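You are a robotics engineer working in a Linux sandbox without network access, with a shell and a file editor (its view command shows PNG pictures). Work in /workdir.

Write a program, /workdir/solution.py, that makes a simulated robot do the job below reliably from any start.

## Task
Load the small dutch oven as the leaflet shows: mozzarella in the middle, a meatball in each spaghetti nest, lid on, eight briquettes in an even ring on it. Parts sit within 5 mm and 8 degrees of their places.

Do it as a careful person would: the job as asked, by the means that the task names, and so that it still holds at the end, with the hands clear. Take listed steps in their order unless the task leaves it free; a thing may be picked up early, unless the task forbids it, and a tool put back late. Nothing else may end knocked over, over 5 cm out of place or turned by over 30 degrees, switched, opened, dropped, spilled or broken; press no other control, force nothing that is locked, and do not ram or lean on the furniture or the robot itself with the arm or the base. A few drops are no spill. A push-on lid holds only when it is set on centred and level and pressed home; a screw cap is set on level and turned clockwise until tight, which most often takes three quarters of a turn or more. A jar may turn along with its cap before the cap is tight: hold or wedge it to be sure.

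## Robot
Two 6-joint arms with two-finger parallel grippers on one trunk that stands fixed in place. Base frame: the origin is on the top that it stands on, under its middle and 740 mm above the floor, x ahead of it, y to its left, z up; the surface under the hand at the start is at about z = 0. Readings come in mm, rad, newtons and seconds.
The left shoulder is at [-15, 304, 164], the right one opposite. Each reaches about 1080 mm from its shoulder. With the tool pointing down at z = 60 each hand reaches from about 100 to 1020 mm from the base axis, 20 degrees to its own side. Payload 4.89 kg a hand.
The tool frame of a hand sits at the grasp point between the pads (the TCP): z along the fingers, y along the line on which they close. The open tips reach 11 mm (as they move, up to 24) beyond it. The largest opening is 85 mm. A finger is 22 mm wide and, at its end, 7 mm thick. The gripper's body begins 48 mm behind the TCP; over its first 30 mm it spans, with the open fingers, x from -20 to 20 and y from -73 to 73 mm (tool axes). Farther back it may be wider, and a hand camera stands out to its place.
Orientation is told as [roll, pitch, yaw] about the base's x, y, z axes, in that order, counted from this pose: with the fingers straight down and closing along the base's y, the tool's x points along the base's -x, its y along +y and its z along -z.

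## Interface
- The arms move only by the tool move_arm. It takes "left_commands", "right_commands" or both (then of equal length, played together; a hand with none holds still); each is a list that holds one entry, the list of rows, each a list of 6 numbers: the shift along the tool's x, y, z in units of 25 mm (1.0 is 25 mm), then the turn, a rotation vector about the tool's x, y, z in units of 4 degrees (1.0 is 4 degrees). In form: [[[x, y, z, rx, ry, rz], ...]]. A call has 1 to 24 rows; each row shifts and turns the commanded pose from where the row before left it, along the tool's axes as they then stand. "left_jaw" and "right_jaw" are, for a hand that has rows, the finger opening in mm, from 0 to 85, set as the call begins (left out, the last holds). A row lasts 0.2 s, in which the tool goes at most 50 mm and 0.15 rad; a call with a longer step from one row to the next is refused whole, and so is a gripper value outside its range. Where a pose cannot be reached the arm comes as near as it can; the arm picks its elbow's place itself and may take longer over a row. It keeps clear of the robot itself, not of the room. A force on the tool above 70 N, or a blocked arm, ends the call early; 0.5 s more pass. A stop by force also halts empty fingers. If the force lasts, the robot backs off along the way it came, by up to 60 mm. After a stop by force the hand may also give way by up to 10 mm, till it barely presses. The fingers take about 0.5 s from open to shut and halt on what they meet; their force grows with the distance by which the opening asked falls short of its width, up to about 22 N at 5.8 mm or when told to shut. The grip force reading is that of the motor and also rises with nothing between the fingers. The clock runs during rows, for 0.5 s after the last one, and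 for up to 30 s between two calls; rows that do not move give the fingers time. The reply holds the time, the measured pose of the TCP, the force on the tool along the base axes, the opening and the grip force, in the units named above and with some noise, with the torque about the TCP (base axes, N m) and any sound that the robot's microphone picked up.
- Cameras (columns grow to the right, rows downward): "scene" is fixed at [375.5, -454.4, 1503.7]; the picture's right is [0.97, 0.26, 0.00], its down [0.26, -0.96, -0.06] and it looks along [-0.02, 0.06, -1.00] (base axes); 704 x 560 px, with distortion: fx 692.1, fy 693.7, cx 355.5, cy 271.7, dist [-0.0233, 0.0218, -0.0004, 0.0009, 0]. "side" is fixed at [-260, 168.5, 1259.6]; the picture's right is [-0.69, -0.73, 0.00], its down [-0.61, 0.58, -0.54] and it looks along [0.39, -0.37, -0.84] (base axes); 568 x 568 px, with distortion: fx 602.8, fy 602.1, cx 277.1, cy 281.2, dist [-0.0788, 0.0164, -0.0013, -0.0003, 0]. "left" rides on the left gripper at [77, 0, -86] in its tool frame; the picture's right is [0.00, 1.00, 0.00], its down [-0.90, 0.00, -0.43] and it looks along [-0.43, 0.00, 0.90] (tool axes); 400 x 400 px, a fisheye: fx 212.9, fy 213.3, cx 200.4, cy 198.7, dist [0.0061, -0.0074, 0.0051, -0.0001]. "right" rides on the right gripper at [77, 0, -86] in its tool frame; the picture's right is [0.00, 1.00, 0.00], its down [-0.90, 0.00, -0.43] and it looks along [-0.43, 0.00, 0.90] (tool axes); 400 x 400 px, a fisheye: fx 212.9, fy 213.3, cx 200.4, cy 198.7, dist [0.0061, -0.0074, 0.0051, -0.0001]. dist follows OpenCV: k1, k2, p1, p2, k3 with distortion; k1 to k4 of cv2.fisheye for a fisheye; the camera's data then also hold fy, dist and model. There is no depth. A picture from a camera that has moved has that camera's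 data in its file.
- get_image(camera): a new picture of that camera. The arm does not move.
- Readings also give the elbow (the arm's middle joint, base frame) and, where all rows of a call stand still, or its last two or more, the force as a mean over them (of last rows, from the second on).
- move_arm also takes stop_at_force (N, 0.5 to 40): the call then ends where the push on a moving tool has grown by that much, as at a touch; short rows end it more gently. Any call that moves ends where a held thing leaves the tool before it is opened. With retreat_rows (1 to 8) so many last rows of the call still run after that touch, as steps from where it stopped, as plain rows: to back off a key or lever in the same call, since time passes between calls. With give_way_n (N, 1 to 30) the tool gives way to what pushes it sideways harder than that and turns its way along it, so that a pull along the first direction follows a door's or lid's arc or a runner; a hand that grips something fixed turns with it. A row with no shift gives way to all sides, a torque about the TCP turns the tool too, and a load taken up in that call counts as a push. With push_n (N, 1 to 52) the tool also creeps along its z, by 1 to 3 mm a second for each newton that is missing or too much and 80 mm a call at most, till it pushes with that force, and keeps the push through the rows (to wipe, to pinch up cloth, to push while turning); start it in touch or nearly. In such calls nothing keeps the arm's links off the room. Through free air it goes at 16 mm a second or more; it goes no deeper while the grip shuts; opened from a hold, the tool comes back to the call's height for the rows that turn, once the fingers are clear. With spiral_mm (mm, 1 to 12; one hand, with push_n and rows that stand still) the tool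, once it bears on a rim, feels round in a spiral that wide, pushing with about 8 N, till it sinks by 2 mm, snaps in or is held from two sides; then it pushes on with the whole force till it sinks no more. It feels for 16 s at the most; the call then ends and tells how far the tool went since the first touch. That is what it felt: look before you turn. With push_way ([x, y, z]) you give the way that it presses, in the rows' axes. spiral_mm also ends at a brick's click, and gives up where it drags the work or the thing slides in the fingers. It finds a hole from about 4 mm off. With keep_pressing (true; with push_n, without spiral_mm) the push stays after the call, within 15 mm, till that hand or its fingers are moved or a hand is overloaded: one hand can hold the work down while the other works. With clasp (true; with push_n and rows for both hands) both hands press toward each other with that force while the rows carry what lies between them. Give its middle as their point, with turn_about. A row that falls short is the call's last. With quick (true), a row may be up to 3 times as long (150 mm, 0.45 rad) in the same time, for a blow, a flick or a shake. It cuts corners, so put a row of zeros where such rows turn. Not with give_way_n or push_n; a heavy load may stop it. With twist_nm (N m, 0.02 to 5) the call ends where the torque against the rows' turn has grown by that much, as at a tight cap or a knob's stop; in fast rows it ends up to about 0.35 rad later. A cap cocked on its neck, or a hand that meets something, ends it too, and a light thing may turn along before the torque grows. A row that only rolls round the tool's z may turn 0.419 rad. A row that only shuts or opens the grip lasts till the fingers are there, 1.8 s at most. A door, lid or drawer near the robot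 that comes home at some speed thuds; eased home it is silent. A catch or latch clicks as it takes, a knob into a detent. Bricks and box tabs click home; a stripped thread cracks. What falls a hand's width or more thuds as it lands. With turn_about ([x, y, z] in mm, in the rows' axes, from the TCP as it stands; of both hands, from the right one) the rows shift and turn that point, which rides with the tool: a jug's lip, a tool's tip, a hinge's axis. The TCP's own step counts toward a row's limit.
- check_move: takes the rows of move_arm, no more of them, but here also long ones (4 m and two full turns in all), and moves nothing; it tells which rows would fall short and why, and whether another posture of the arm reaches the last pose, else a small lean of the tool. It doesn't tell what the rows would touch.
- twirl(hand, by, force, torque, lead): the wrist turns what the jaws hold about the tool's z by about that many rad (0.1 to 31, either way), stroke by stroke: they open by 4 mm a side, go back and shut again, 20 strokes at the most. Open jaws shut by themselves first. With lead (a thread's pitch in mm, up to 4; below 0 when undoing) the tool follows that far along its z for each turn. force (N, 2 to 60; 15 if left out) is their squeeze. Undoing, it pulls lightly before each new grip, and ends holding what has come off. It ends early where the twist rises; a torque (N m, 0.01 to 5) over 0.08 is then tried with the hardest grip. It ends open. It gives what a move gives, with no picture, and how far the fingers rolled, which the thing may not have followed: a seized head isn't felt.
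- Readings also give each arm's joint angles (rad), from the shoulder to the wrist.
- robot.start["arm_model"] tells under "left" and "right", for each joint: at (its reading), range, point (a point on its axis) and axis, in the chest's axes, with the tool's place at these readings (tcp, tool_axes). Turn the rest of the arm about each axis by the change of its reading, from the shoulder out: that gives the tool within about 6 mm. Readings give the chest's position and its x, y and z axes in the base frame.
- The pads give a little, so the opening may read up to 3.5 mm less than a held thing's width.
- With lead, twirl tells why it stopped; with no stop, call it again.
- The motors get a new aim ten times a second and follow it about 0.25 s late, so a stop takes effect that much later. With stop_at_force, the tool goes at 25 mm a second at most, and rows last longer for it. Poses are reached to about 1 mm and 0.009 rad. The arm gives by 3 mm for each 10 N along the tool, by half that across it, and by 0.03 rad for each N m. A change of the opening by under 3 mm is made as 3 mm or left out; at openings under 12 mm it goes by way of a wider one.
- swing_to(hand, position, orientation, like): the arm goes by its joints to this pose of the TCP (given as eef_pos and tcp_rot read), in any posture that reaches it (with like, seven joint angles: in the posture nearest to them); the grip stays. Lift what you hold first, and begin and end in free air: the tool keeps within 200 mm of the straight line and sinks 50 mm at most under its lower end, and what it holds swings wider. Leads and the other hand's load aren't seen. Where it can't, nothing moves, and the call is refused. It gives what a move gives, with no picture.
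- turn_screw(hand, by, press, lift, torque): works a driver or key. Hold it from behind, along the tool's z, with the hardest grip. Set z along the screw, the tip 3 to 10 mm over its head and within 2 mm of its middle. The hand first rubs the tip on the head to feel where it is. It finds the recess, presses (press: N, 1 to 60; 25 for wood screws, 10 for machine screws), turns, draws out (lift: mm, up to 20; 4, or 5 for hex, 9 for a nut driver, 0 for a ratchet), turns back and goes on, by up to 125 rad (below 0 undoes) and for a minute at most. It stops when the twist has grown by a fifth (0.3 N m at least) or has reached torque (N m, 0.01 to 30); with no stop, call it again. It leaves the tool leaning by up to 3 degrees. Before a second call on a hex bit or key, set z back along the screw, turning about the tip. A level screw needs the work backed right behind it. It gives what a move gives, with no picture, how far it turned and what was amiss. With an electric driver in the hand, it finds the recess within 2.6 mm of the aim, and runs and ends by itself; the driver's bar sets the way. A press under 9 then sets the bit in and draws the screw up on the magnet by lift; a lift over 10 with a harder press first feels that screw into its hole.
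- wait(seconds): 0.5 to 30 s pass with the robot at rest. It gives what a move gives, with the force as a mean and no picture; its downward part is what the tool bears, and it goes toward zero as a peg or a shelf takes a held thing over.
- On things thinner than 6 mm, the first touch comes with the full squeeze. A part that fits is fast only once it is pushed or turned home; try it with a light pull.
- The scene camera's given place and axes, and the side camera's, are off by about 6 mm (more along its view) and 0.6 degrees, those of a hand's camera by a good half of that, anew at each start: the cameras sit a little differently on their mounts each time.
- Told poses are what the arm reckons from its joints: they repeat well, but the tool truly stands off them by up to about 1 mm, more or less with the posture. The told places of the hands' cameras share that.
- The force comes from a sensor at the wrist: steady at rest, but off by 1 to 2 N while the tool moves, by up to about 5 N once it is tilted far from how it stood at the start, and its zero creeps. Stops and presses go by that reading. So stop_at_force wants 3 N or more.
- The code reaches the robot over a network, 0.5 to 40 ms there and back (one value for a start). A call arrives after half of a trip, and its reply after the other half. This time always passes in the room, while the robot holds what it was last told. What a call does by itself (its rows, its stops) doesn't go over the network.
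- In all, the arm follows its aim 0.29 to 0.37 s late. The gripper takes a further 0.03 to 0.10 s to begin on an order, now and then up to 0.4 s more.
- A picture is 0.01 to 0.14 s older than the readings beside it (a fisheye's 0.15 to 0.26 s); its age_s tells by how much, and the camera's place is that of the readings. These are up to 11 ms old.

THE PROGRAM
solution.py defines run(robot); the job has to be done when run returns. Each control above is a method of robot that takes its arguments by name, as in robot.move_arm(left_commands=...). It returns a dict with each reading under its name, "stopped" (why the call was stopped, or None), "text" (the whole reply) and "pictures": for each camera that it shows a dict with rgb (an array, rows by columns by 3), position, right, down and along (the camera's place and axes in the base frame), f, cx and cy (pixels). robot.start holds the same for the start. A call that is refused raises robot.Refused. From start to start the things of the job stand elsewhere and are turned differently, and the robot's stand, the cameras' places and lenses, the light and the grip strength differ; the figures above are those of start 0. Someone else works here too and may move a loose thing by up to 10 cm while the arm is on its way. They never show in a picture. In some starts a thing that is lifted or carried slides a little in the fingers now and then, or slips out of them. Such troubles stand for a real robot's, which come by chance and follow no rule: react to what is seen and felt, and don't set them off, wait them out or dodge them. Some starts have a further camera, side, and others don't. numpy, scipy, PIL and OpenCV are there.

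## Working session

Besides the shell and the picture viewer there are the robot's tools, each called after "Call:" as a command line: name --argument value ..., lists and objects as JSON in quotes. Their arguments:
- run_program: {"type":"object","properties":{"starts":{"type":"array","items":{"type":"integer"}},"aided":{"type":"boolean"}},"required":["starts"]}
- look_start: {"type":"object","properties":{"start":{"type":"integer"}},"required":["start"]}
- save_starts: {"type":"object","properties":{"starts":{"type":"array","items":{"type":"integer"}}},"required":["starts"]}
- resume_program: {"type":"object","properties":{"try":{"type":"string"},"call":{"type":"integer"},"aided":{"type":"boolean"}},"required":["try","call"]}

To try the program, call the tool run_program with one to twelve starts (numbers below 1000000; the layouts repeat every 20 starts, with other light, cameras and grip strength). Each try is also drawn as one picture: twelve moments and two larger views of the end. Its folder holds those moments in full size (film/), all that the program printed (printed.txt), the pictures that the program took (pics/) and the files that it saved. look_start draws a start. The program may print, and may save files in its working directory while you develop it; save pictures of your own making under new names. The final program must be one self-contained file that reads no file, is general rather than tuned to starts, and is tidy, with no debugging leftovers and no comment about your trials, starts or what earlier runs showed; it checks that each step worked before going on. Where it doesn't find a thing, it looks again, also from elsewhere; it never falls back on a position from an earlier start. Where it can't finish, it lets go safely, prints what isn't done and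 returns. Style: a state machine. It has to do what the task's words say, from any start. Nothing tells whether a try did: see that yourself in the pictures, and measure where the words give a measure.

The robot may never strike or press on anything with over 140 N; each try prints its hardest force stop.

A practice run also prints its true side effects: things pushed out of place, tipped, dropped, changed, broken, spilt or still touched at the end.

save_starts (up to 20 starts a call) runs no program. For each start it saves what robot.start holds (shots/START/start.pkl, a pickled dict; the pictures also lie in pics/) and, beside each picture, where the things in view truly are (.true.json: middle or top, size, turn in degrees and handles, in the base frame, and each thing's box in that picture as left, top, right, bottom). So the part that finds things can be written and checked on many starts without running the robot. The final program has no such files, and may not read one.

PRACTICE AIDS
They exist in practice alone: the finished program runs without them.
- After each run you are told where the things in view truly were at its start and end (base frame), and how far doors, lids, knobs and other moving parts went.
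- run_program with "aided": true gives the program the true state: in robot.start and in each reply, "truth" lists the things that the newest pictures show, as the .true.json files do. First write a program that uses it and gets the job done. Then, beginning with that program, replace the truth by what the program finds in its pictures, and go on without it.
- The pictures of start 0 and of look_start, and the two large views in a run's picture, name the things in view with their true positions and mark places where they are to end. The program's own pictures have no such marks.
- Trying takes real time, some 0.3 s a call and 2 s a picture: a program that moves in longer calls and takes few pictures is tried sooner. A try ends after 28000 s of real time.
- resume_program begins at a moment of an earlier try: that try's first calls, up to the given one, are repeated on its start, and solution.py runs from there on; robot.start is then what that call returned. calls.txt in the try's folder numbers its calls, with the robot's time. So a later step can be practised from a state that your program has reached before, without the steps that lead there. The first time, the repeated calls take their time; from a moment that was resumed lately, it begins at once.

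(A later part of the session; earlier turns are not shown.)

```bash
cd /workdir; ls; ls dev; cat runs/010_start13/printed.txt | cut -c1-260 | head -150
```

```text
dev
pics
runs
shots
solution.py
start0
explore_head.py
geo.py
leaf.py
leafx.npy
m005.npy
p_arm.py
p_dbg.py
p_head.py
t1.py
t2.py
t3.py
t4.py
t5.py
t6.py
t7.py
x1.py
x2.py
x3.py
x4.py
mozzarella piece
   TEXT ['right hand out of reach, approached as far as the arm can: row 14 (row 14: the arm would meet the other arm; short by 34.0 mm and 0.017 rad)']
   TEXT ['right hand out of reach, approached as far as the arm can: row 1 (row 1: the arm would meet the other arm; short by 24.0 mm and 0.0 rad)']
   TEXT ['right hand out of reach, approached as far as the arm can: row 1 (row 1: the arm would meet the other arm; short by 14.0 mm and 0.0 rad)']
go [271.7 236.3 219. ] [16. -0.] err [-0.1  0.  -0.1] [-0.02  0.05  0.17] F [0.0, -0.2, 0.5] w 38.1 0.1 t 10.0 
go [271.7 236.3 219. ] [16. -0.] err [-0.1  0.  -0.1] [-0.02  0.05  0.17] F [0.2, -0.2, 0.3] w 35.3 0.1 t 11.2 
   TEXT ['right hand out of reach, approached as far as the arm can: row 1 (row 1: the arm would meet the other arm; short by 9.0 mm and 0.0 rad)']
go [175. 284.  62.] [16. -0.] err [ 96.6 -47.7 156.9] [-0.02  0.05  0.17] F [0.2, -0.3, 0.2] w 35.3 0.0 t 12.0 
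   held []
   TEXT ['right hand out of reach, approached as far as the arm can: row 1 (row 1: the arm would meet the other arm; short by 27.0 mm and 0.0 rad)']
   above []
go [ 324.  -100.    56.4] [-0.  0.] err [0.3 0.  0. ] [-0.17  0.17  0.29] F [-0.3, -0.1, 0.4] w 35.3 0.1 t 21.8 
   touch -5.0
   down []
go [ 324.  -100.    56.4] [-0.  0.] err [0.3 0.  0. ] [-0.17  0.17  0.29] F [-0.1, -0.1, 0.8] w 44.1 0.0 t 23.2 
   released []
spaghetti nest
   TEXT ['right hand out of reach, approached as far as the arm can: row 12 (row 12: the arm would meet the other arm; short by 36.0 mm and 0.105 rad)']
   TEXT ['right hand out of reach, approached as far as the arm can: row 1 (row 1: the arm would meet the other arm; short by 24.0 mm and 0.0 rad)']
   TEXT ['right hand out of reach, approached as far as the arm can: row 1 (row 1: the arm would meet the other arm; short by 13.0 mm and 0.0 rad)']
go [262.3 233.4 195.9] [74. -0.] err [0. 0. 0.] [0.06 0.22 0.  ] F [0.2, -0.2, 0.7] w 56.0 0.0 t 32.2 
go [262.3 233.4 195.9] [74. -0.] err [ 0.   0.  -0.1] [0.06 0.22 0.  ] F [0.1, 0.1, 0.5] w 53.2 0.2 t 33.4 
   TEXT ['right hand out of reach, approached as far as the arm can: row 2 (row 2: the arm would meet the other arm; short by 9.0 mm and 0.0 rad)']
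go [243.  263.   60.2] [74. -0.] err [ 17.3 -27.5 127.9] [0.06 0.22 0.  ] F [0.3, 0.2, 0.4] w 53.2 0.1 t 34.3 
   held [([243.0, 263.0, 17.0], -100.0, 0, [54.0, 54.0, 26.0])]
   TEXT ['right hand out of reach, approached as far as the arm can: row 1 (row 1: the arm would meet the other arm; short by 17.0 mm and 0.0 rad)']
   above []
go [ 376.3 -100.    54.6] [-0.  0.] err [ 1.4 -0.5  1.4] [-0.4  -0.    0.11] F [-0.1, -0.3, 0.3] w 53.2 0.2 t 44.2 
   touch -3.6
   down []
go [ 376.3 -100.    54.6] [-0.  0.] err [ 1.5 -0.5  1.4] [-0.4  -0.    0.11] F [-0.2, -0.5, 0.3] w 61.2 0.1 t 45.6 
   released []
spaghetti nest
   TEXT ['right hand out of reach, approached as far as the arm can: row 11 (row 11: the arm would meet the other arm; short by 17.0 mm and 0.07 rad)']
go [228.  183.   30.2] [76.  0.] err [ 0.6  0.4 -0.5] [-0.04 -0.17  0.  ] F [0.3, -0.1, 0.7] w 55.3 0.1 t 56.3 
go [228.  183.   30.2] [76.  0.] err [ 0.6  0.5 -0.5] [-0.03 -0.11 -0.06] F [-0.1, -0.2, 1.0] w 51.4 1.0 t 57.5 
go [228.  183.   60.2] [76.  0.] err [ 0.5  0.1 -0.2] [-0.04 -0.17  0.  ] F [0.1, -0.2, -1.0] w 51.1 0.6 t 59.3 
   held [([228.0, 182.0, 47.0], -30.0, 0, [54.0, 54.0, 26.0])]
   TEXT ['right hand out of reach, approached as far as the arm can: row 5 (row 5: the arm would meet the other arm; short by 21.0 mm and 0.0 rad)']
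   above [([297.0, -54.0, 51.0], -167.0, 0, [54.0, 54.0, 26.0])]
go [297.8 -54.7  54.6] [-60.   0.] err [-0.2  0.4 -0.9] [-0.1  -0.06  0.01] F [0.1, 0.0, 1.4] w 51.4 0.0 t 71.5 
   touch -5.9
   down [([297.0, -54.0, 46.0], -166.0, 0, [54.0, 54.0, 26.0])]
go [297.8 -54.7  54.6] [-60.   0.] err [-0.2  0.4 -0.9] [-0.1  -0.06  0.01] F [0.4, -0.2, 0.5] w 61.2 0.1 t 73.0 
   released [([297.0, -54.0, 46.0], -166.0, 0, [54.0, 54.0, 26.0])]
spaghetti nest
go [213.  102.   30.2] [80.  0.] err [-0.3  0.5  0.2] [0.24 0.02 0.1 ] F [-0.4, -0.5, 2.6] w 51.4 7.9 t 85.3 
go [213.  102.   60.2] [80.  0.] err [-0.5  0.1 -0.4] [0.24 0.02 0.1 ] F [0.3, -0.2, -0.2] w 51.1 7.6 t 87.1 
   held [([213.0, 102.0, 46.0], 40.0, 0, [54.0, 54.0, 26.0])]
   above [([298.0, -145.0, 50.0], 24.0, 0, [54.0, 54.0, 26.0])]
   TEXT ["stopped in row 9 (right hand): the force on the tool changed by as much as was asked; the commanded pose now lies on the row's line, as far along as the tool got"]
go [ 297.8 -145.3   54.6] [60.  0.] err [-0.4  0.8  4.7] [0.06 0.1  0.1 ] F [0.1, 0.1, 0.7] w 51.1 6.7 t 95.6 stopped in row 9 (right hand): the force on the tool changed by as much as was asked; the commanded pose now lies on the row's line, as far along as t
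   touch -0.3
   down [([297.0, -145.0, 46.0], 24.0, 0, [54.0, 54.0, 26.0])]
go [ 297.4 -144.5   59.3] [60.  0.] err [ 0.   0.  -0.1] [0.06 0.1  0.  ] F [0.0, 0.3, 0.6] w 61.2 0.1 t 96.8 
   released [([297.0, -145.0, 46.0], 24.0, 0, [54.0, 54.0, 26.0])]
frozen meatball
   TEXT ['right hand out of reach, approached as far as the arm can: row 10 (row 10: the arm would meet the other arm; short by 11.0 mm and 0.035 rad)']
   TEXT ['right hand out of reach, approached as far as the arm can: row 4 (row 4: the arm would meet the other arm; short by 24.0 mm and 0.0 rad)']
   TEXT ['right hand out of reach, approached as far as the arm can: row 1 (row 1: the arm would meet the other arm; short by 15.0 mm and 0.0 rad)']
go [189.9 205.7 119.5] [65. -0.] err [0. 0. 0.] [0.07 0.16 0.  ] F [0.3, -0.1, 0.2] w 27.3 0.0 t 108.8 
   TEXT ['right hand out of reach, approached as far as the arm can: row 1 (row 1: the arm would meet the other arm; short by 9.0 mm and 0.0 rad)']
go [164.  225.   66.6] [65. -0.] err [ 25.9 -19.3  52.9] [0.07 0.16 0.  ] F [0.1, -0.1, 0.2] w 27.3 0.0 t 109.6 
   held [([164.0, 225.0, 18.0], -100.0, 0, [28.0, 30.0, 27.0])]
   TEXT ['right hand out of reach, approached as far as the arm can: row 1 (row 1: the arm would meet the other arm; short by 29.0 mm and 0.0 rad)']
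   above []
go [ 376.3 -100.    71.6] [-0.  0.] err [ 0.2 -0.2  1.2] [-0.29 -0.29  0.11] F [0.3, 0.1, 0.7] w 27.3 0.1 t 119.2 
   touch -3.8
   down []
go [ 376.3 -100.    71.6] [-0.  0.] err [ 0.2 -0.2  1.2] [-0.29 -0.29  0.11] F [0.1, 0.1, 0.8] w 36.4 0.0 t 120.6 
   released []
frozen meatball
   TEXT ['right hand out of reach, approached as far as the arm can: row 10 (row 10: the arm would meet the other arm; short by 16.0 mm and 0.052 rad)']
go [154.  166.   36.6] [69.  0.] err [-0.2  0.8  0.5] [ 0.28  0.08 -0.12] F [-0.3, -0.1, 0.8] w 29.0 12.4 t 131.4 
go [154.  166.   66.6] [69.  0.] err [-0.3  0.6  0.4] [ 0.28  0.08 -0.12] F [0.4, -0.2, -0.2] w 29.0 12.5 t 133.2 
   held [([153.0, 165.0, 48.0], 0.0, 0, [28.0, 30.0, 27.0])]
   TEXT ['right hand out of reach, approached as far as the arm can: row 4 (row 4: the arm would meet the other arm; short by 8.0 mm and 0.0 rad)']
   above [([297.0, -53.0, 63.0], -130.0, 0, [28.0, 30.0, 27.0])]
   TEXT ["stopped in row 3 (right hand): the force on the tool changed by as much as was asked; the commanded pose now lies on the row's line, as far along as the tool got"]
go [297.8 -54.7  71.6] [-60.   0.] err [-0.1  0.3 10.4] [ 0.1   0.06 -0.1 ] F [-0.5, 0.3, 3.0] w 29.0 12.6 t 142.0 stopped in row 3 (right hand): the force on the tool changed by as much as was asked; the commanded pose now lies on the row's line, as far along
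   touch 5.4
   down [([297.0, -53.0, 63.0], -130.0, 0, [28.0, 30.0, 27.0])]
go [297.8 -54.4  82. ] [-60.   0.] err [-0.1 -0.2 -0.2] [0. 0. 0.] F [-0.2, 0.2, 0.6] w 36.4 0.2 t 143.4 
   released [([297.0, -53.0, 58.0], -138.0, 0, [28.0, 30.0, 27.0])]
frozen meatball
go [143.  107.   36.6] [80.  0.] err [-0.3 -1.1  0.1] [-0.21  0.15  0.21] F [-0.3, -0.1, 0.8] w 29.0 33.1 t 155.6 
go [143.  107.   66.6] [80.  0.] err [-0.4 -1.  -0.6] [-0.21  0.15  0.21] F [-0.4, -0.2, 0.0] w 29.0 33.5 t 157.3 
   held [([143.0, 107.0, 47.0], 100.0, 0, [28.0, 30.0, 27.0])]
   above [([299.0, -145.0, 63.0], 80.0, 0, [28.0, 30.0, 27.0])]
   TEXT ["stopped in row 4 (right hand): the force on the tool changed by as much as was asked; the commanded pose now lies on the row's line, as far along as the tool got"]
go [ 297.8 -145.3   71.6] [60.  0.] err [ 0.6 -0.5 10.2] [-0.1   0.06 -0.01] F [0.1, -0.2, 2.5] w 29.0 33.1 t 164.8 stopped in row 4 (right hand): the force on the tool changed by as much as was asked; the commanded pose now lies on the row's line, as far alon
   touch 5.2
   down [([299.0, -145.0, 63.0], 80.0, 0, [28.0, 30.0, 27.0])]
go [ 298.4 -145.8   81.8] [60.  0.] err [0. 0. 0.] [ 0. -0.  0.] F [0.2, -0.2, 0.4] w 36.0 0.1 t 166.2 
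   released [([299.0, -146.0, 58.0], 82.0, 0, [28.0, 30.0, 27.0])]
lid
go [ 347. -392.   50.] [15.  0.] err [ 0.4  0.1 -1.3] [-0.03  0.11 -0.1 ] F [-0.3, 0.0, 0.3] w 39.9 0.2 t 179.3 
go [ 347. -392.   50.] [15.  0.] err [ 0.1  0.2 -1.2] [-0.03  0.11 -0.33] F [-2.7, 2.0, 3.0] w 13.6 33.2 t 181.1 
go [ 347. -392.   80.] [15.  0.] err [-0.4 -0.2 -0.6] [-0.01  0.06 -0.1 ] F [0.1, -0.2, -12.7] w 13.6 33.4 t 183.4 
   held [([346.0, -392.0, 56.0], 15.0, 0, [214.0, 214.0, 51.0])]
go [ 347. -392.  200.] [15.  0.] err [-0.4 -0.5 -1.1] [-0.01  0.06 -0.1 ] F [-0.1, 0.2, -12.5] w 13.6 33.3 t 185.8 
   held [([346.0, -393.0, 176.0], 15.0, 0, [214.0, 214.0, 51.0])]
go [ 324. -100.  200.] [90.  0.] err [-0.5  0.1 -1.5] [0.   0.   0.18] F [-0.1, -0.3, -12.5] w 13.6 32.9 t 190.5 
go [ 324. -100.  160.] [90.  0.] err [-0.5 -0.2 -1.1] [0.   0.   0.18] F [-0.6, 0.2, -12.2] w 13.6 32.8 t 192.2 
   above [([324.0, -100.0, 136.0], 90.0, 0, [214.0, 214.0, 51.0])]
   TEXT ["stopped in row 9 (right hand): the force on the tool changed by as much as was asked; the commanded pose now lies on the row's line, as far along as the tool got"]
go [ 324. -100.  135.] [90.  0.] err [-0.9 -0.2 19.5] [-0.11 -0.    0.18] F [-0.3, 0.1, -12.1] w 13.6 33.0 t 194.6 stopped in row 9 (right hand): the force on the tool changed by as much as was asked; the commanded pose now lies on the row's line, as far along
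   down [([323.0, -101.0, 131.0], 90.0, 0, [214.0, 214.0, 51.0])]
go [ 323.1 -100.2  154.5] [90.  0.] err [ 0.7  0.4 -0.1] [-0. -0.  0.] F [-0.2, 0.0, 0.2] w 40.2 0.1 t 196.0 
go [ 324. -100.  220.] [90.  0.] err [ 0.5  0.  -0.1] [-0. -0.  0.] F [-0.1, -0.5, -0.2] w 40.2 0.0 t 197.4 
   released [([326.0, -105.0, 130.0], 90.0, 10, [214.0, 214.0, 51.0])]
quick-light briquette
go [463.  310.   35.4] [-7.  0.] err [0.9 0.1 1.1] [ 0.11 -0.01  0.01] F [0.3, 0.1, 0.8] w 40.9 18.9 t 210.6 
go [463.  310.   65.4] [-7.  0.] err [0.6 0.2 1.2] [ 0.11 -0.01  0.01] F [-0.7, 0.0, -0.4] w 40.9 18.5 t 212.3 
   held [([463.0, 310.0, 48.0], -97.0, 0, [41.0, 41.0, 26.0])]
   above [([397.0, -103.0, 119.0], 1.0, 11, [41.0, 41.0, 26.0])]
   TEXT ["stopped in row 2 (right hand): the force on the tool changed by as much as was asked; the commanded pose now lies on the row's line, as far along as the tool got"]
go [ 395.3 -100.   118.4] [90.  0.] err [ 1.  -0.5 15.4] [ 0.11 -0.11 -0.1 ] F [0.1, -0.1, 2.3] w 41.3 19.0 t 220.3 stopped in row 2 (right hand): the force on the tool changed by as much as was asked; the commanded pose now lies on the row's line, as far alon
   touch 10.4
   down [([396.0, -102.0, 120.0], 1.0, 11, [41.0, 41.0, 26.0])]
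go [ 396.3 -100.5  133.8] [90. -0.] err [-0.5 -0.2 -0.3] [-0.  0.  0.] F [0.0, 0.0, 0.7] w 44.8 0.0 t 221.5 
   released [([401.0, -108.0, 119.0], 1.0, 10, [41.0, 41.0, 26.0])]
quick-light briquette
go [454.  242.   35.4] [-3.  0.] err [-1.   0.1  0. ] [0.06 0.11 0.02] F [-0.4, 0.2, 0.8] w 40.9 19.3 t 234.9 
go [454.  242.   65.4] [-3.  0.] err [-1.3  0.2  0.3] [0.06 0.11 0.02] F [-0.3, 0.0, -0.5] w 40.9 18.8 t 236.7 
   held [([453.0, 242.0, 47.0], -93.0, 0, [41.0, 41.0, 26.0])]
   above [([378.0, -47.0, 128.0], -134.0, 1, [41.0, 41.0, 26.0])]
   TEXT ["stopped in row 3 (right hand): the force on the tool changed by as much as was asked; the commanded pose now lies on the row's line, as far along as the tool got"]
go [374.4 -49.6 118.4] [-45.   0.] err [ 2.6  3.1 24.4] [ 0.85 -0.85  0.12] F [-4.4, -5.2, 7.3] w 41.3 17.7 t 243.8 stopped in row 3 (right hand): the force on the tool changed by as much as was asked; the commanded pose now lies on the row's line, as far alon
   touch 19.4
   down [([378.0, -47.0, 130.0], -134.0, 2, [41.0, 41.0, 26.0])]
go [377.  -46.5 142.8] [-45.   0.] err [0.2 0.  1.1] [ 0.12 -0.12  0.01] F [-3.0, -5.2, 10.7] w 44.1 5.1 t 245.4 
   TEXT ['stopped in row 3 (right hand): the held thing left the tool; the commanded pose is now the measured one']
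go [374.4 -49.6 153.4] [-45.   0.] err [ 0.2  0.7 -2.2] [-0.    0.16  0.01] F [-1.5, -1.0, 0.7] w 45.1 0.0 t 246.5 stopped in row 3 (right hand): the held thing left the tool; the commanded pose is now the measured one
   released [([379.0, -52.0, 128.0], -135.0, 10, [41.0, 41.0, 26.0])]
quick-light briquette
go [444.  175.   35.4] [-10.   0.] err [ 0.4 -0.1 -0.3] [-0.28  0.05  0.03] F [-0.2, 0.0, 0.7] w 40.9 19.1 t 254.5 
go [444.  175.   65.4] [-10.   0.] err [ 0.1 -0.2 -0.1] [-0.28  0.05  0.03] F [-0.1, 0.3, -0.4] w 40.9 18.9 t 256.2 
   held [([444.0, 175.0, 47.0], -100.0, 0, [41.0, 41.0, 26.0])]
   above [([323.0, -27.0, 127.0], -90.0, 6, [41.0, 41.0, 26.0])]
   TEXT ["stopped in row 3 (right hand): the force on the tool changed by as much as was asked; the commanded pose now lies on the row's line, as far along as the tool got"]
go [324.  -28.7 118.4] [-0. -0.] err [ 0.9  1.3 23.4] [ 0.69 -0.29 -0.11] F [-1.0, 0.1, 9.2] w 40.9 18.2 t 263.1 stopped in row 3 (right hand): the force on the tool changed by as much as was asked; the commanded pose now lies on the row's line, as far along a
   touch 18.4
   down [([324.0, -27.0, 130.0], -90.0, 6, [41.0, 41.0, 26.0])]
go [324.9 -27.4 141.8] [-0. -0.] err [-0.3 -0.3 -0.5] [-0.4  -0.11  0.51] F [-0.2, 2.3, 5.7] w 45.1 2.5 t 265.5 
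   released [([325.0, -29.0, 133.0], -89.0, 4, [41.0, 41.0, 26.0])]
quick-light briquette
go [434.  108.   35.4] [-13.   0.] err [-1.6 -2.  -3.9] [-1.15  0.38  0.51] F [-0.7, -1.5, 5.2] w 41.3 18.7 t 274.3 
go [434.  108.   65.4] [-13.   0.] err [-1.9 -2.1 -6.1] [-1.15  0.38  0.51] F [0.0, -0.2, -0.8] w 41.3 18.9 t 276.1 
   held [([434.0, 105.0, 46.0], -102.0, 4, [41.0, 41.0, 26.0])]
```

```bash
cd /workdir/dev; cat p_head.py p_arm.py p_dbg.py x4.py geo.py
```

```text
import math

import cv2
import numpy as np
from scipy import ndimage
from scipy.optimize import least_squares
from scipy.spatial.transform import Rotation

DEG = math.pi / 180
TOOL_DOWN = np.diag([-1.0, 1.0, -1.0])


def wrap(angle, period=2 * math.pi):
    return (angle + period / 2) % period - period / 2


def heading(angle):
    """Level unit vector(s) at an angle about the base's z."""
    return np.stack([np.cos(angle), np.sin(angle), np.zeros_like(angle, float)], -1)


def length(vectors):
    return np.linalg.norm(vectors, axis=-1)


def tool_axes(poses):
    """Tool axes, as columns, of poses [x, y, z, yaw, lean]; the jaws always close level."""
    poses = np.asarray(poses, float)
    ahead, lean = heading(poses[..., 3]), poses[..., 4, None]
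    up = np.array([0.0, 0.0, 1.0])
    return np.stack([up * np.sin(lean) - ahead * np.cos(lean),
                     heading(poses[..., 3] + math.pi / 2),
                     -up * np.cos(lean) - ahead * np.sin(lean)], -1)


# ---------------------------------------------------------------- arms

UPPER_ARM, FOREARM, WRIST_SIDE, WRIST_LINK, WRIST_TO_TCP = 425.0, 392.0, 134.0, 100.0, 242.0


def hand_balls(opening):
    """Balls [x, y, z, radius] in tool axes that cover the gripper and its camera."""
    half = opening / 2
    balls = [[0, 0, -z, 42] for z in (92, 120, 150, 180, 210, 242, 268)]
    balls += [[80, 0, -92, 21], [86, 0, -106, 24], [60, 0, -125, 18]]
    for side in (-1, 1):
        balls += [[0, side * 18, -68, 24], [0, side * (36 + half * 0.38), -66, 22],
                  [0, side * (half + 15), -40, 17], [0, side * (half + 7), -18, 12]]
    return np.array(balls, float)


class Chain:
    """Inverse kinematics of one arm and the balls that cover its links."""

    def __init__(self, shoulder):
        self.shoulder = np.asarray(shoulder, float)
        self.sign = 1.0 if shoulder[1] < 0 else -1.0

    def to_polar(self, poses):
        """[swivel, reach and height of the wrist, yaw against the swivel, lean]."""
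        poses = np.asarray(poses, float)
        wrist = poses[..., :3] - WRIST_TO_TCP * tool_axes(poses)[..., 2] - self.shoulder
        reach = np.sqrt(np.maximum(length(wrist[..., :2]) ** 2 - WRIST_SIDE ** 2, 1.0))
        swivel = wrap(np.arctan2(wrist[..., 1], wrist[..., 0])
                      - self.sign * np.arctan2(WRIST_SIDE, reach))
        return np.stack([swivel, reach, wrist[..., 2], wrap(poses[..., 3] - swivel),
                         poses[..., 4]], -1)

    def from_polar(self, polar):
        swivel = polar[..., 0]
        wrist = (self.shoulder + heading(swivel) * polar[..., 1, None]
                 + heading(swivel + self.sign * math.pi / 2) * WRIST_SIDE)
        wrist[..., 2] += polar[..., 2]
        poses = np.concatenate([wrist, (swivel + polar[..., 3])[..., None], polar[..., 4:]], -1)
        poses[..., :3] += WRIST_TO_TCP * tool_axes(poses)[..., 2]
        return poses

    def posture(self, poses, opening):
        """Balls of the arm's parts, last joint's angle and feasibility for each pose."""
        axes, polar = tool_axes(poses), self.to_polar(poses)
        out, side = heading(polar[:, 0]), heading(polar[:, 0] + self.sign * math.pi / 2)
        up = np.array([0.0, 0.0, 1.0])
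        wrist = poses[:, :3] - WRIST_TO_TCP * axes[..., 2]
        link = self.sign * np.cross(axes[..., 2], side)
        spread = length(link)
        link = link / np.maximum(spread, 1e-6)[:, None]
        fore_end = wrist - WRIST_LINK * link - WRIST_SIDE * side
        far, high = np.sum((fore_end - self.shoulder) * out, -1), fore_end[:, 2] - self.shoulder[2]
        span = np.hypot(far, high)
        inner = (UPPER_ARM ** 2 + span ** 2 - FOREARM ** 2) / (2 * UPPER_ARM * span)
        lift = np.arctan2(far, high) - np.arccos(np.clip(inner, -1, 1))
        elbow = self.shoulder + UPPER_ARM * (out * np.sin(lift)[:, None] + up * np.cos(lift)[:, None])
        roll = np.arctan2(np.sum(axes[..., 2] * np.cross(-link, axes[..., 0]), -1),
                          np.sum(-link * axes[..., 0], -1))
        fore = fore_end - elbow
        bend = wrap(np.arctan2(np.sum(fore * out, -1), fore[:, 2])
                    + np.arctan2(link[:, 2], np.sum(link * out, -1)) - 1.8) + 1.8
        feasible = ((span > 150) & (span < 795) & (polar[:, 1] > 110) & (lift > -1.5) & (spread > 0.3)
                    & (abs(polar[:, 0]) < 2.8) & (abs(roll) < 2.95) & (abs(bend - 1.8) < 2.8))

        def rod(start, end, radius, count):
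            share = np.linspace(0, 1, count)[:, None]
            centres = start[:, None] + (end - start)[:, None] * share
            return np.concatenate([centres, np.full((len(poses), count, 1), radius)], -1)

        top = np.broadcast_to(self.shoulder, elbow.shape)
        hand = hand_balls(opening)
        hand = np.concatenate([poses[:, None, :3] + np.einsum("nij,kj->nki", axes, hand[:, :3]),
                               np.broadcast_to(hand[:, 3:], (len(poses), len(hand), 1))], -1)
        parts = {
            "column": rod(top - 160 * up, top, 66, 5),
            "drum": rod(top + 38 * side, top + 158 * side, 60, 5),
            "upper": np.concatenate([rod(top + 138 * side, elbow + 138 * side, 52, 11)[:, 1:],
                                     rod(elbow + 20 * side, elbow + 152 * side, 60, 4)], 1),
            "fore": rod(elbow + 7 * side, fore_end + 7 * side, 42, 11),
            "wrist": np.concatenate([rod(fore_end - 10 * side, fore_end + 127 * side, 42, 5),
                                     rod(wrist - 125 * link, wrist, 42, 4)], 1),
            "hand": hand}
        return parts, roll, feasible


def gap_between(balls, others):
    """Smallest gap, for each pose, between two sets of balls."""
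    apart = length(balls[:, :, None, :3] - others[:, None, :, :3])
    return (apart - balls[:, :, None, 3] - others[:, None, :, 3]).min((1, 2))


def own_gap(parts):
    """Smallest gap between parts of one arm that can meet."""
    root = np.concatenate([parts["column"], parts["drum"], parts["upper"]], 1)
    end = np.concatenate([parts["wrist"], parts["hand"]], 1)
    low_hand = np.delete(parts["hand"], [4, 5, 6], 1)
    return np.minimum(gap_between(end, root), gap_between(low_hand, parts["fore"]))


class Mover:
    def __init__(s, robot, side):
        s.robot, s.side = robot, side
        s.chain = Chain([60, -420 if side == 'right' else 420, 164.]); s.take(robot.start); s.p, s.R = s.mp.copy(), s.mR.copy()
    def take(s, r):
        s.r = r; s.mp = np.array(r[s.side + '_eef_pos']); s.mR = Rotation.from_euler('xyz', r[s.side + '_tcp_rot']).as_matrix() @ TOOL_DOWN
    def pose(s):
        return np.r_[s.p, math.atan2(-s.R[0, 1], s.R[1, 1]), math.atan2(s.R[2, 0], -s.R[2, 2])]
    def rows(s, poses):
        p, R, rows = s.p, s.R, []
        for q, A in zip(poses, tool_axes(poses)):
            rows.append([float(v) for v in np.r_[R.T @ (q[:3] - p) / 25, Rotation.from_matrix(R.T @ A).as_rotvec() / (4 * DEG)]]); p, R = q[:3], A
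        return rows, p, R
    def play(s, poses, jaw=None, quiet=False, **kw):
        rows, p, R = s.rows(poses)
        for i in range(0, len(rows), 24):
            a = {s.side + '_commands': [rows[i:i+24]]}
            if jaw is not None: a[s.side + '_jaw'] = float(jaw)
            r = s.robot.move_arm(**a, **kw); s.take(r)
            odd = [l for l in r['text'].split('\n') if not l.startswith(('time_s', 'left_', 'right_', 'chest', 'left joints', 'right joints'))]
            if odd: print('   TEXT', odd)
            if r['stopped'] or 'measured one' in r['text']: break
        s.p, s.R = p.copy(), R
        if not quiet or r['stopped']: print('go', p.round(1), (s.pose()[3:] / DEG).round(), 'err', (s.mp - p).round(1), (Rotation.from_matrix(s.mR @ R.T).as_rotvec() / DEG).round(2), 'F', r[s.side + '_contact_force'], 'w', r[s.side + '_gripper_width'], r[s.side + '_grasp_force'], 't', r['time_s'], r['stopped'] or '')
        if r['stopped'] or length(s.mp - p) > 8: s.p, s.R = s.mp.copy(), s.mR.copy()
        return r
    def sweep(s, x, y, z, yaw=0, lean=0, still=1, step=40, **kw):
        a, b = s.chain.to_polar(s.pose()), s.chain.to_polar(np.array([x, y, z, yaw * DEG, lean * DEG]))
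        for n in range(1, 200):
            P = s.chain.from_polar(a + (b - a) * np.linspace(0, 1, n + 1)[:, None]); d = np.diff(P, axis=0)
            if length(d[:, :3]).max() < step and length(d[:, 3:]).max() < 0.13 and abs(b[0] - a[0]) / n < 0.1: break
        return s.play(np.vstack([P[1:]] + [P[-1:]] * still), **kw)
    def line(s, x, y, z, step=30, still=1, **kw):
        a = s.pose(); b = np.r_[x, y, z, a[3:]]; n = int(max(1, np.ceil(length(b - a) / step)))
        P = a + (b - a) * np.linspace(0, 1, n + 1)[:, None]
        return s.play(np.vstack([P[1:]] + [P[-1:]] * still), **kw)
    def grip(s, jaw, still=3): return s.play(np.array([s.pose()] * still), jaw=jaw)
    def pic(s, tag='', cam=None):
        r = s.robot.get_image(camera=cam or s.side); print('pic', tag, r['taken']); return r

def tip(w): return 24.3 - 57.15 * (1 - math.sqrt(1 - ((w / 2 - 5.7) / 57.15) ** 2))
def run(robot):
    a = Mover(robot, 'right'); b = Mover(robot, 'left'); T = robot.start['truth']
    b.sweep(330, 680, 400, 60, quiet=True)
    pot = np.array([324., -100.]); log = []
    def pic(tag, name=None):
        r = robot.get_image(camera='right'); log.append((tag, r['truth']))
        if name: print('  ', tag, [(t['centre'], t['yaw'], t['tilt'], t['size']) for t in r['truth'] if name in t['name'] and length(np.array(t['centre'][:2]) - a.p[:2]) < 50])
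    def look(c, h, yaw, lean=0):
        P = np.array([0, 0, 0, yaw * DEG, lean * DEG]); t = np.r_[c, h] - tool_axes(P) @ [77, 0, -86]
        a.sweep(*t, yaw, lean, still=2, quiet=True); pic('look')
    def move(t, yaw, w, ask, tipz, to, yaw2, zplace, opening, release):
        n = t['name']; x, y, _ = t['centre']; z = tipz + tip(w); print(n)
        a.sweep(x, y, 200, yaw, jaw=opening, quiet=True); a.line(x, y, z + 40, quiet=True); a.line(x, y, z, step=15, quiet=True)
        for k in ask: a.grip(k)
        a.line(x, y, z + 30, step=10, still=3); pic('held', n)
        a.line(x, y, 200, quiet=True); a.sweep(*to, 200, yaw2, quiet=True); z2 = z - t['foot_top_z'][0] + zplace
        a.line(*to, z2 + 5, still=2, quiet=True); pic('above', n); a.line(*to, z2 - 5, step=0.6, still=0, stop_at_force=3); print('   touch', round(a.mp[2] - z2, 1)); pic('down', n)
        a.grip(release); a.line(*to, z2 + 30, step=10, quiet=True); pic('released', n); a.line(*to, 200, quiet=True)
    by = lambda n: [t for t in T if n in t['name']]
    move(by('mozz')[0], 20, 36, [38, 35], 9, pot, 0, 33.4, 50, 44)
    slots = [(pot + 52.3 * heading(np.array(k * DEG))[:2], k) for k in (0, 120, 240)]
    for t, (c, k), ask in zip(by('nest'), slots, ([56, 53], [55, 51], [48])):
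        move(t, 80, 54, ask, 10, c, wrap(k, 180), 33.4, 66, 61)
    look(pot, 260, 0, 0)
    for t, (c, k), ask in zip(by('meat'), slots, ([27], [25], [0])):
        move(t, 80, 29, ask, 13, c, wrap(k, 180), 44, 42, 36)
    look(pot, 260, 0, 0); look(pot, 220, 0, 20)
    t = by('lid')[0]; x, y, _ = t['centre']; yaw = wrap(t['yaw'], 180); print('lid')
    a.sweep(x, y, 200, yaw, jaw=40, quiet=True); a.line(x, y, 50, step=20); a.grip(0, 5); a.line(x, y, 80, step=6, still=4); pic('held', 'lid')
    a.line(x, y, 200, step=20, still=3); pic('held', 'lid'); a.sweep(*pot, 200, 90, step=20); a.line(*pot, 160, step=15, still=3); pic('above', 'lid')
    a.line(*pot, 135, step=1, still=0, stop_at_force=6); pic('down', 'lid'); a.grip(40); a.line(*pot, 220); pic('released', 'lid')
    look(pot, 300, 0, 0); look(pot, 280, 0, 25)
    zl = [t for t in log[-1][1] if 'lid' in t['name']][0]['foot_top_z'][0]
    for k, t in enumerate(by('briq')):
        ang = k * 45; c = pot + 71.3 * heading(np.array(ang * DEG))[:2]
        move(t, wrap(t['yaw'], 90), 41, [36], 13, c, wrap(ang + 90 - 1, 180) + 1, zl + 14, 54, 45)
        if k in (0, 3, 7): look(pot, 300, 0, 10)
    look(pot, 260, 0, 15); look(pot, 260, 90, 0); look(pot + [-50, 0], 240, 0, 0)
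    import pickle; pickle.dump(log, open('log.pkl', 'wb'))
import json, pickle, numpy as np, cv2
from scipy.spatial.transform import Rotation as Rot
R0 = np.diag([-1., 1., -1.])
def rpy2R(rpy): return Rot.from_euler('xyz', rpy).as_matrix() @ R0
class Cam:
    def __init__(s, d, rgb=None):
        s.p = np.array(d['position'], float)
        R = np.array([d['right'], d['down'], d['along']], float).T
        u, _, vt = np.linalg.svd(R); s.R = u @ vt
        s.f = np.array([d['f'], d.get('fy', d['f'])]); s.c = np.array([d['cx'], d['cy']])
        s.k = np.array(d.get('dist', [0]*5), float); s.fish = d.get('model') == 'fisheye'
        s.rgb = d.get('rgb', rgb); s.d = d
    def proj(s, P):
        P = np.asarray(P, float); q = (P - s.p) @ s.R
        if s.fish:
            r = np.hypot(q[..., 0], q[..., 1]) + 1e-9; t = np.arctan2(r, q[..., 2]); t2 = t*t
            td = t*(1 + t2*(s.k[0] + t2*(s.k[1] + t2*(s.k[2] + t2*s.k[3]))))
            xy = q[..., :2]*(td/r)[..., None]
        else:
            x = q[..., 0]/q[..., 2]; y = q[..., 1]/q[..., 2]; r2 = x*x+y*y
            k1, k2, p1, p2, k3 = s.k; g = 1 + r2*(k1 + r2*(k2 + r2*k3))
            xy = np.stack([x*g + 2*p1*x*y + p2*(r2+2*x*x), y*g + p1*(r2+2*y*y) + 2*p2*x*y], -1)
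        return xy*s.f + s.c
    def ray(s, uv):
        xy = (np.asarray(uv, float) - s.c)/s.f
        if s.fish:
            td = np.linalg.norm(xy, axis=-1) + 1e-12; t = td.copy()
            for _ in range(8):
                t2 = t*t; t = td/(1 + t2*(s.k[0] + t2*(s.k[1] + t2*(s.k[2] + t2*s.k[3]))))
            q = np.concatenate([xy*(np.sin(t)/td)[..., None], np.cos(t)[..., None]], -1)
        else:
            x, y = xy[..., 0].copy(), xy[..., 1].copy(); k1, k2, p1, p2, k3 = s.k
            for _ in range(8):
                r2 = x*x+y*y; g = 1 + r2*(k1 + r2*(k2 + r2*k3))
                x, y = (xy[..., 0] - 2*p1*x*y - p2*(r2+2*x*x))/g, (xy[..., 1] - p1*(r2+2*y*y) - 2*p2*x*y)/g
            q = np.stack([x, y, np.ones_like(x)], -1); q /= np.linalg.norm(q, axis=-1, keepdims=True)
        return q @ s.R.T
    def onz(s, uv, z):
        d = s.ray(uv); return s.p + d*((z - s.p[2])/d[..., 2])[..., None]
def loadpic(path):
    return Cam(json.load(open(path[:-4] + '.json')), cv2.imread(path)[:, :, ::-1].copy())
def start(s): return pickle.load(open(f'/workdir/shots/{s}/start.pkl', 'rb'))
def truth(s):
    import glob
    T = {}
    for f in glob.glob(f'/workdir/shots/{s}/pics/*.true.json'):
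        for t in json.load(open(f))['things']: T[(t['name'], tuple(t['centre']))] = t
    return list(T.values())
def tri(obs):
    A = np.zeros((3, 3)); b = np.zeros(3)
    for c, uv in obs:
        d = c.ray(np.array(uv, float)); M = np.eye(3) - np.outer(d, d); A += M; b += M @ c.p
    return np.linalg.solve(A, b)
def topview(c, x0, x1, y0, y1, z, res):
    X, Y = np.meshgrid(np.arange(x1, x0, -res), np.arange(y1, y0, -res), indexing='ij')
    uv = c.proj(np.stack([X, Y, np.full_like(X, z, dtype=float)], -1)).astype(np.float32)
    return cv2.remap(c.rgb, uv[..., 0], uv[..., 1], cv2.INTER_CUBIC)
def save(name, im): cv2.imwrite('/workdir/pics/' + name, np.ascontiguousarray(im[:, :, ::-1]) if im.ndim == 3 else im)
def runpics(run, cam='right'):
    import glob
    return sorted(glob.glob(f'/workdir/runs/{run}*/pics/*_{cam}.png'))
def sheet(ims, cols, name='a.png', fx=1., gamma=0.7):
    h = max(i.shape[0] for i in ims); w = max(i.shape[1] for i in ims)
    ims = [np.pad(i, ((0, h-i.shape[0]), (0, w-i.shape[1]), (0, 0))) for i in ims]
    ims = list(ims) + [np.zeros_like(ims[0])]*(-len(ims) % cols)
    im = np.vstack([np.hstack(ims[i:i+cols]) for i in range(0, len(ims), cols)])
    if fx != 1: im = cv2.resize(im, None, fx=fx, fy=fx, interpolation=cv2.INTER_CUBIC)
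    save(name, (255*(im/255.)**gamma).astype(np.uint8))
```

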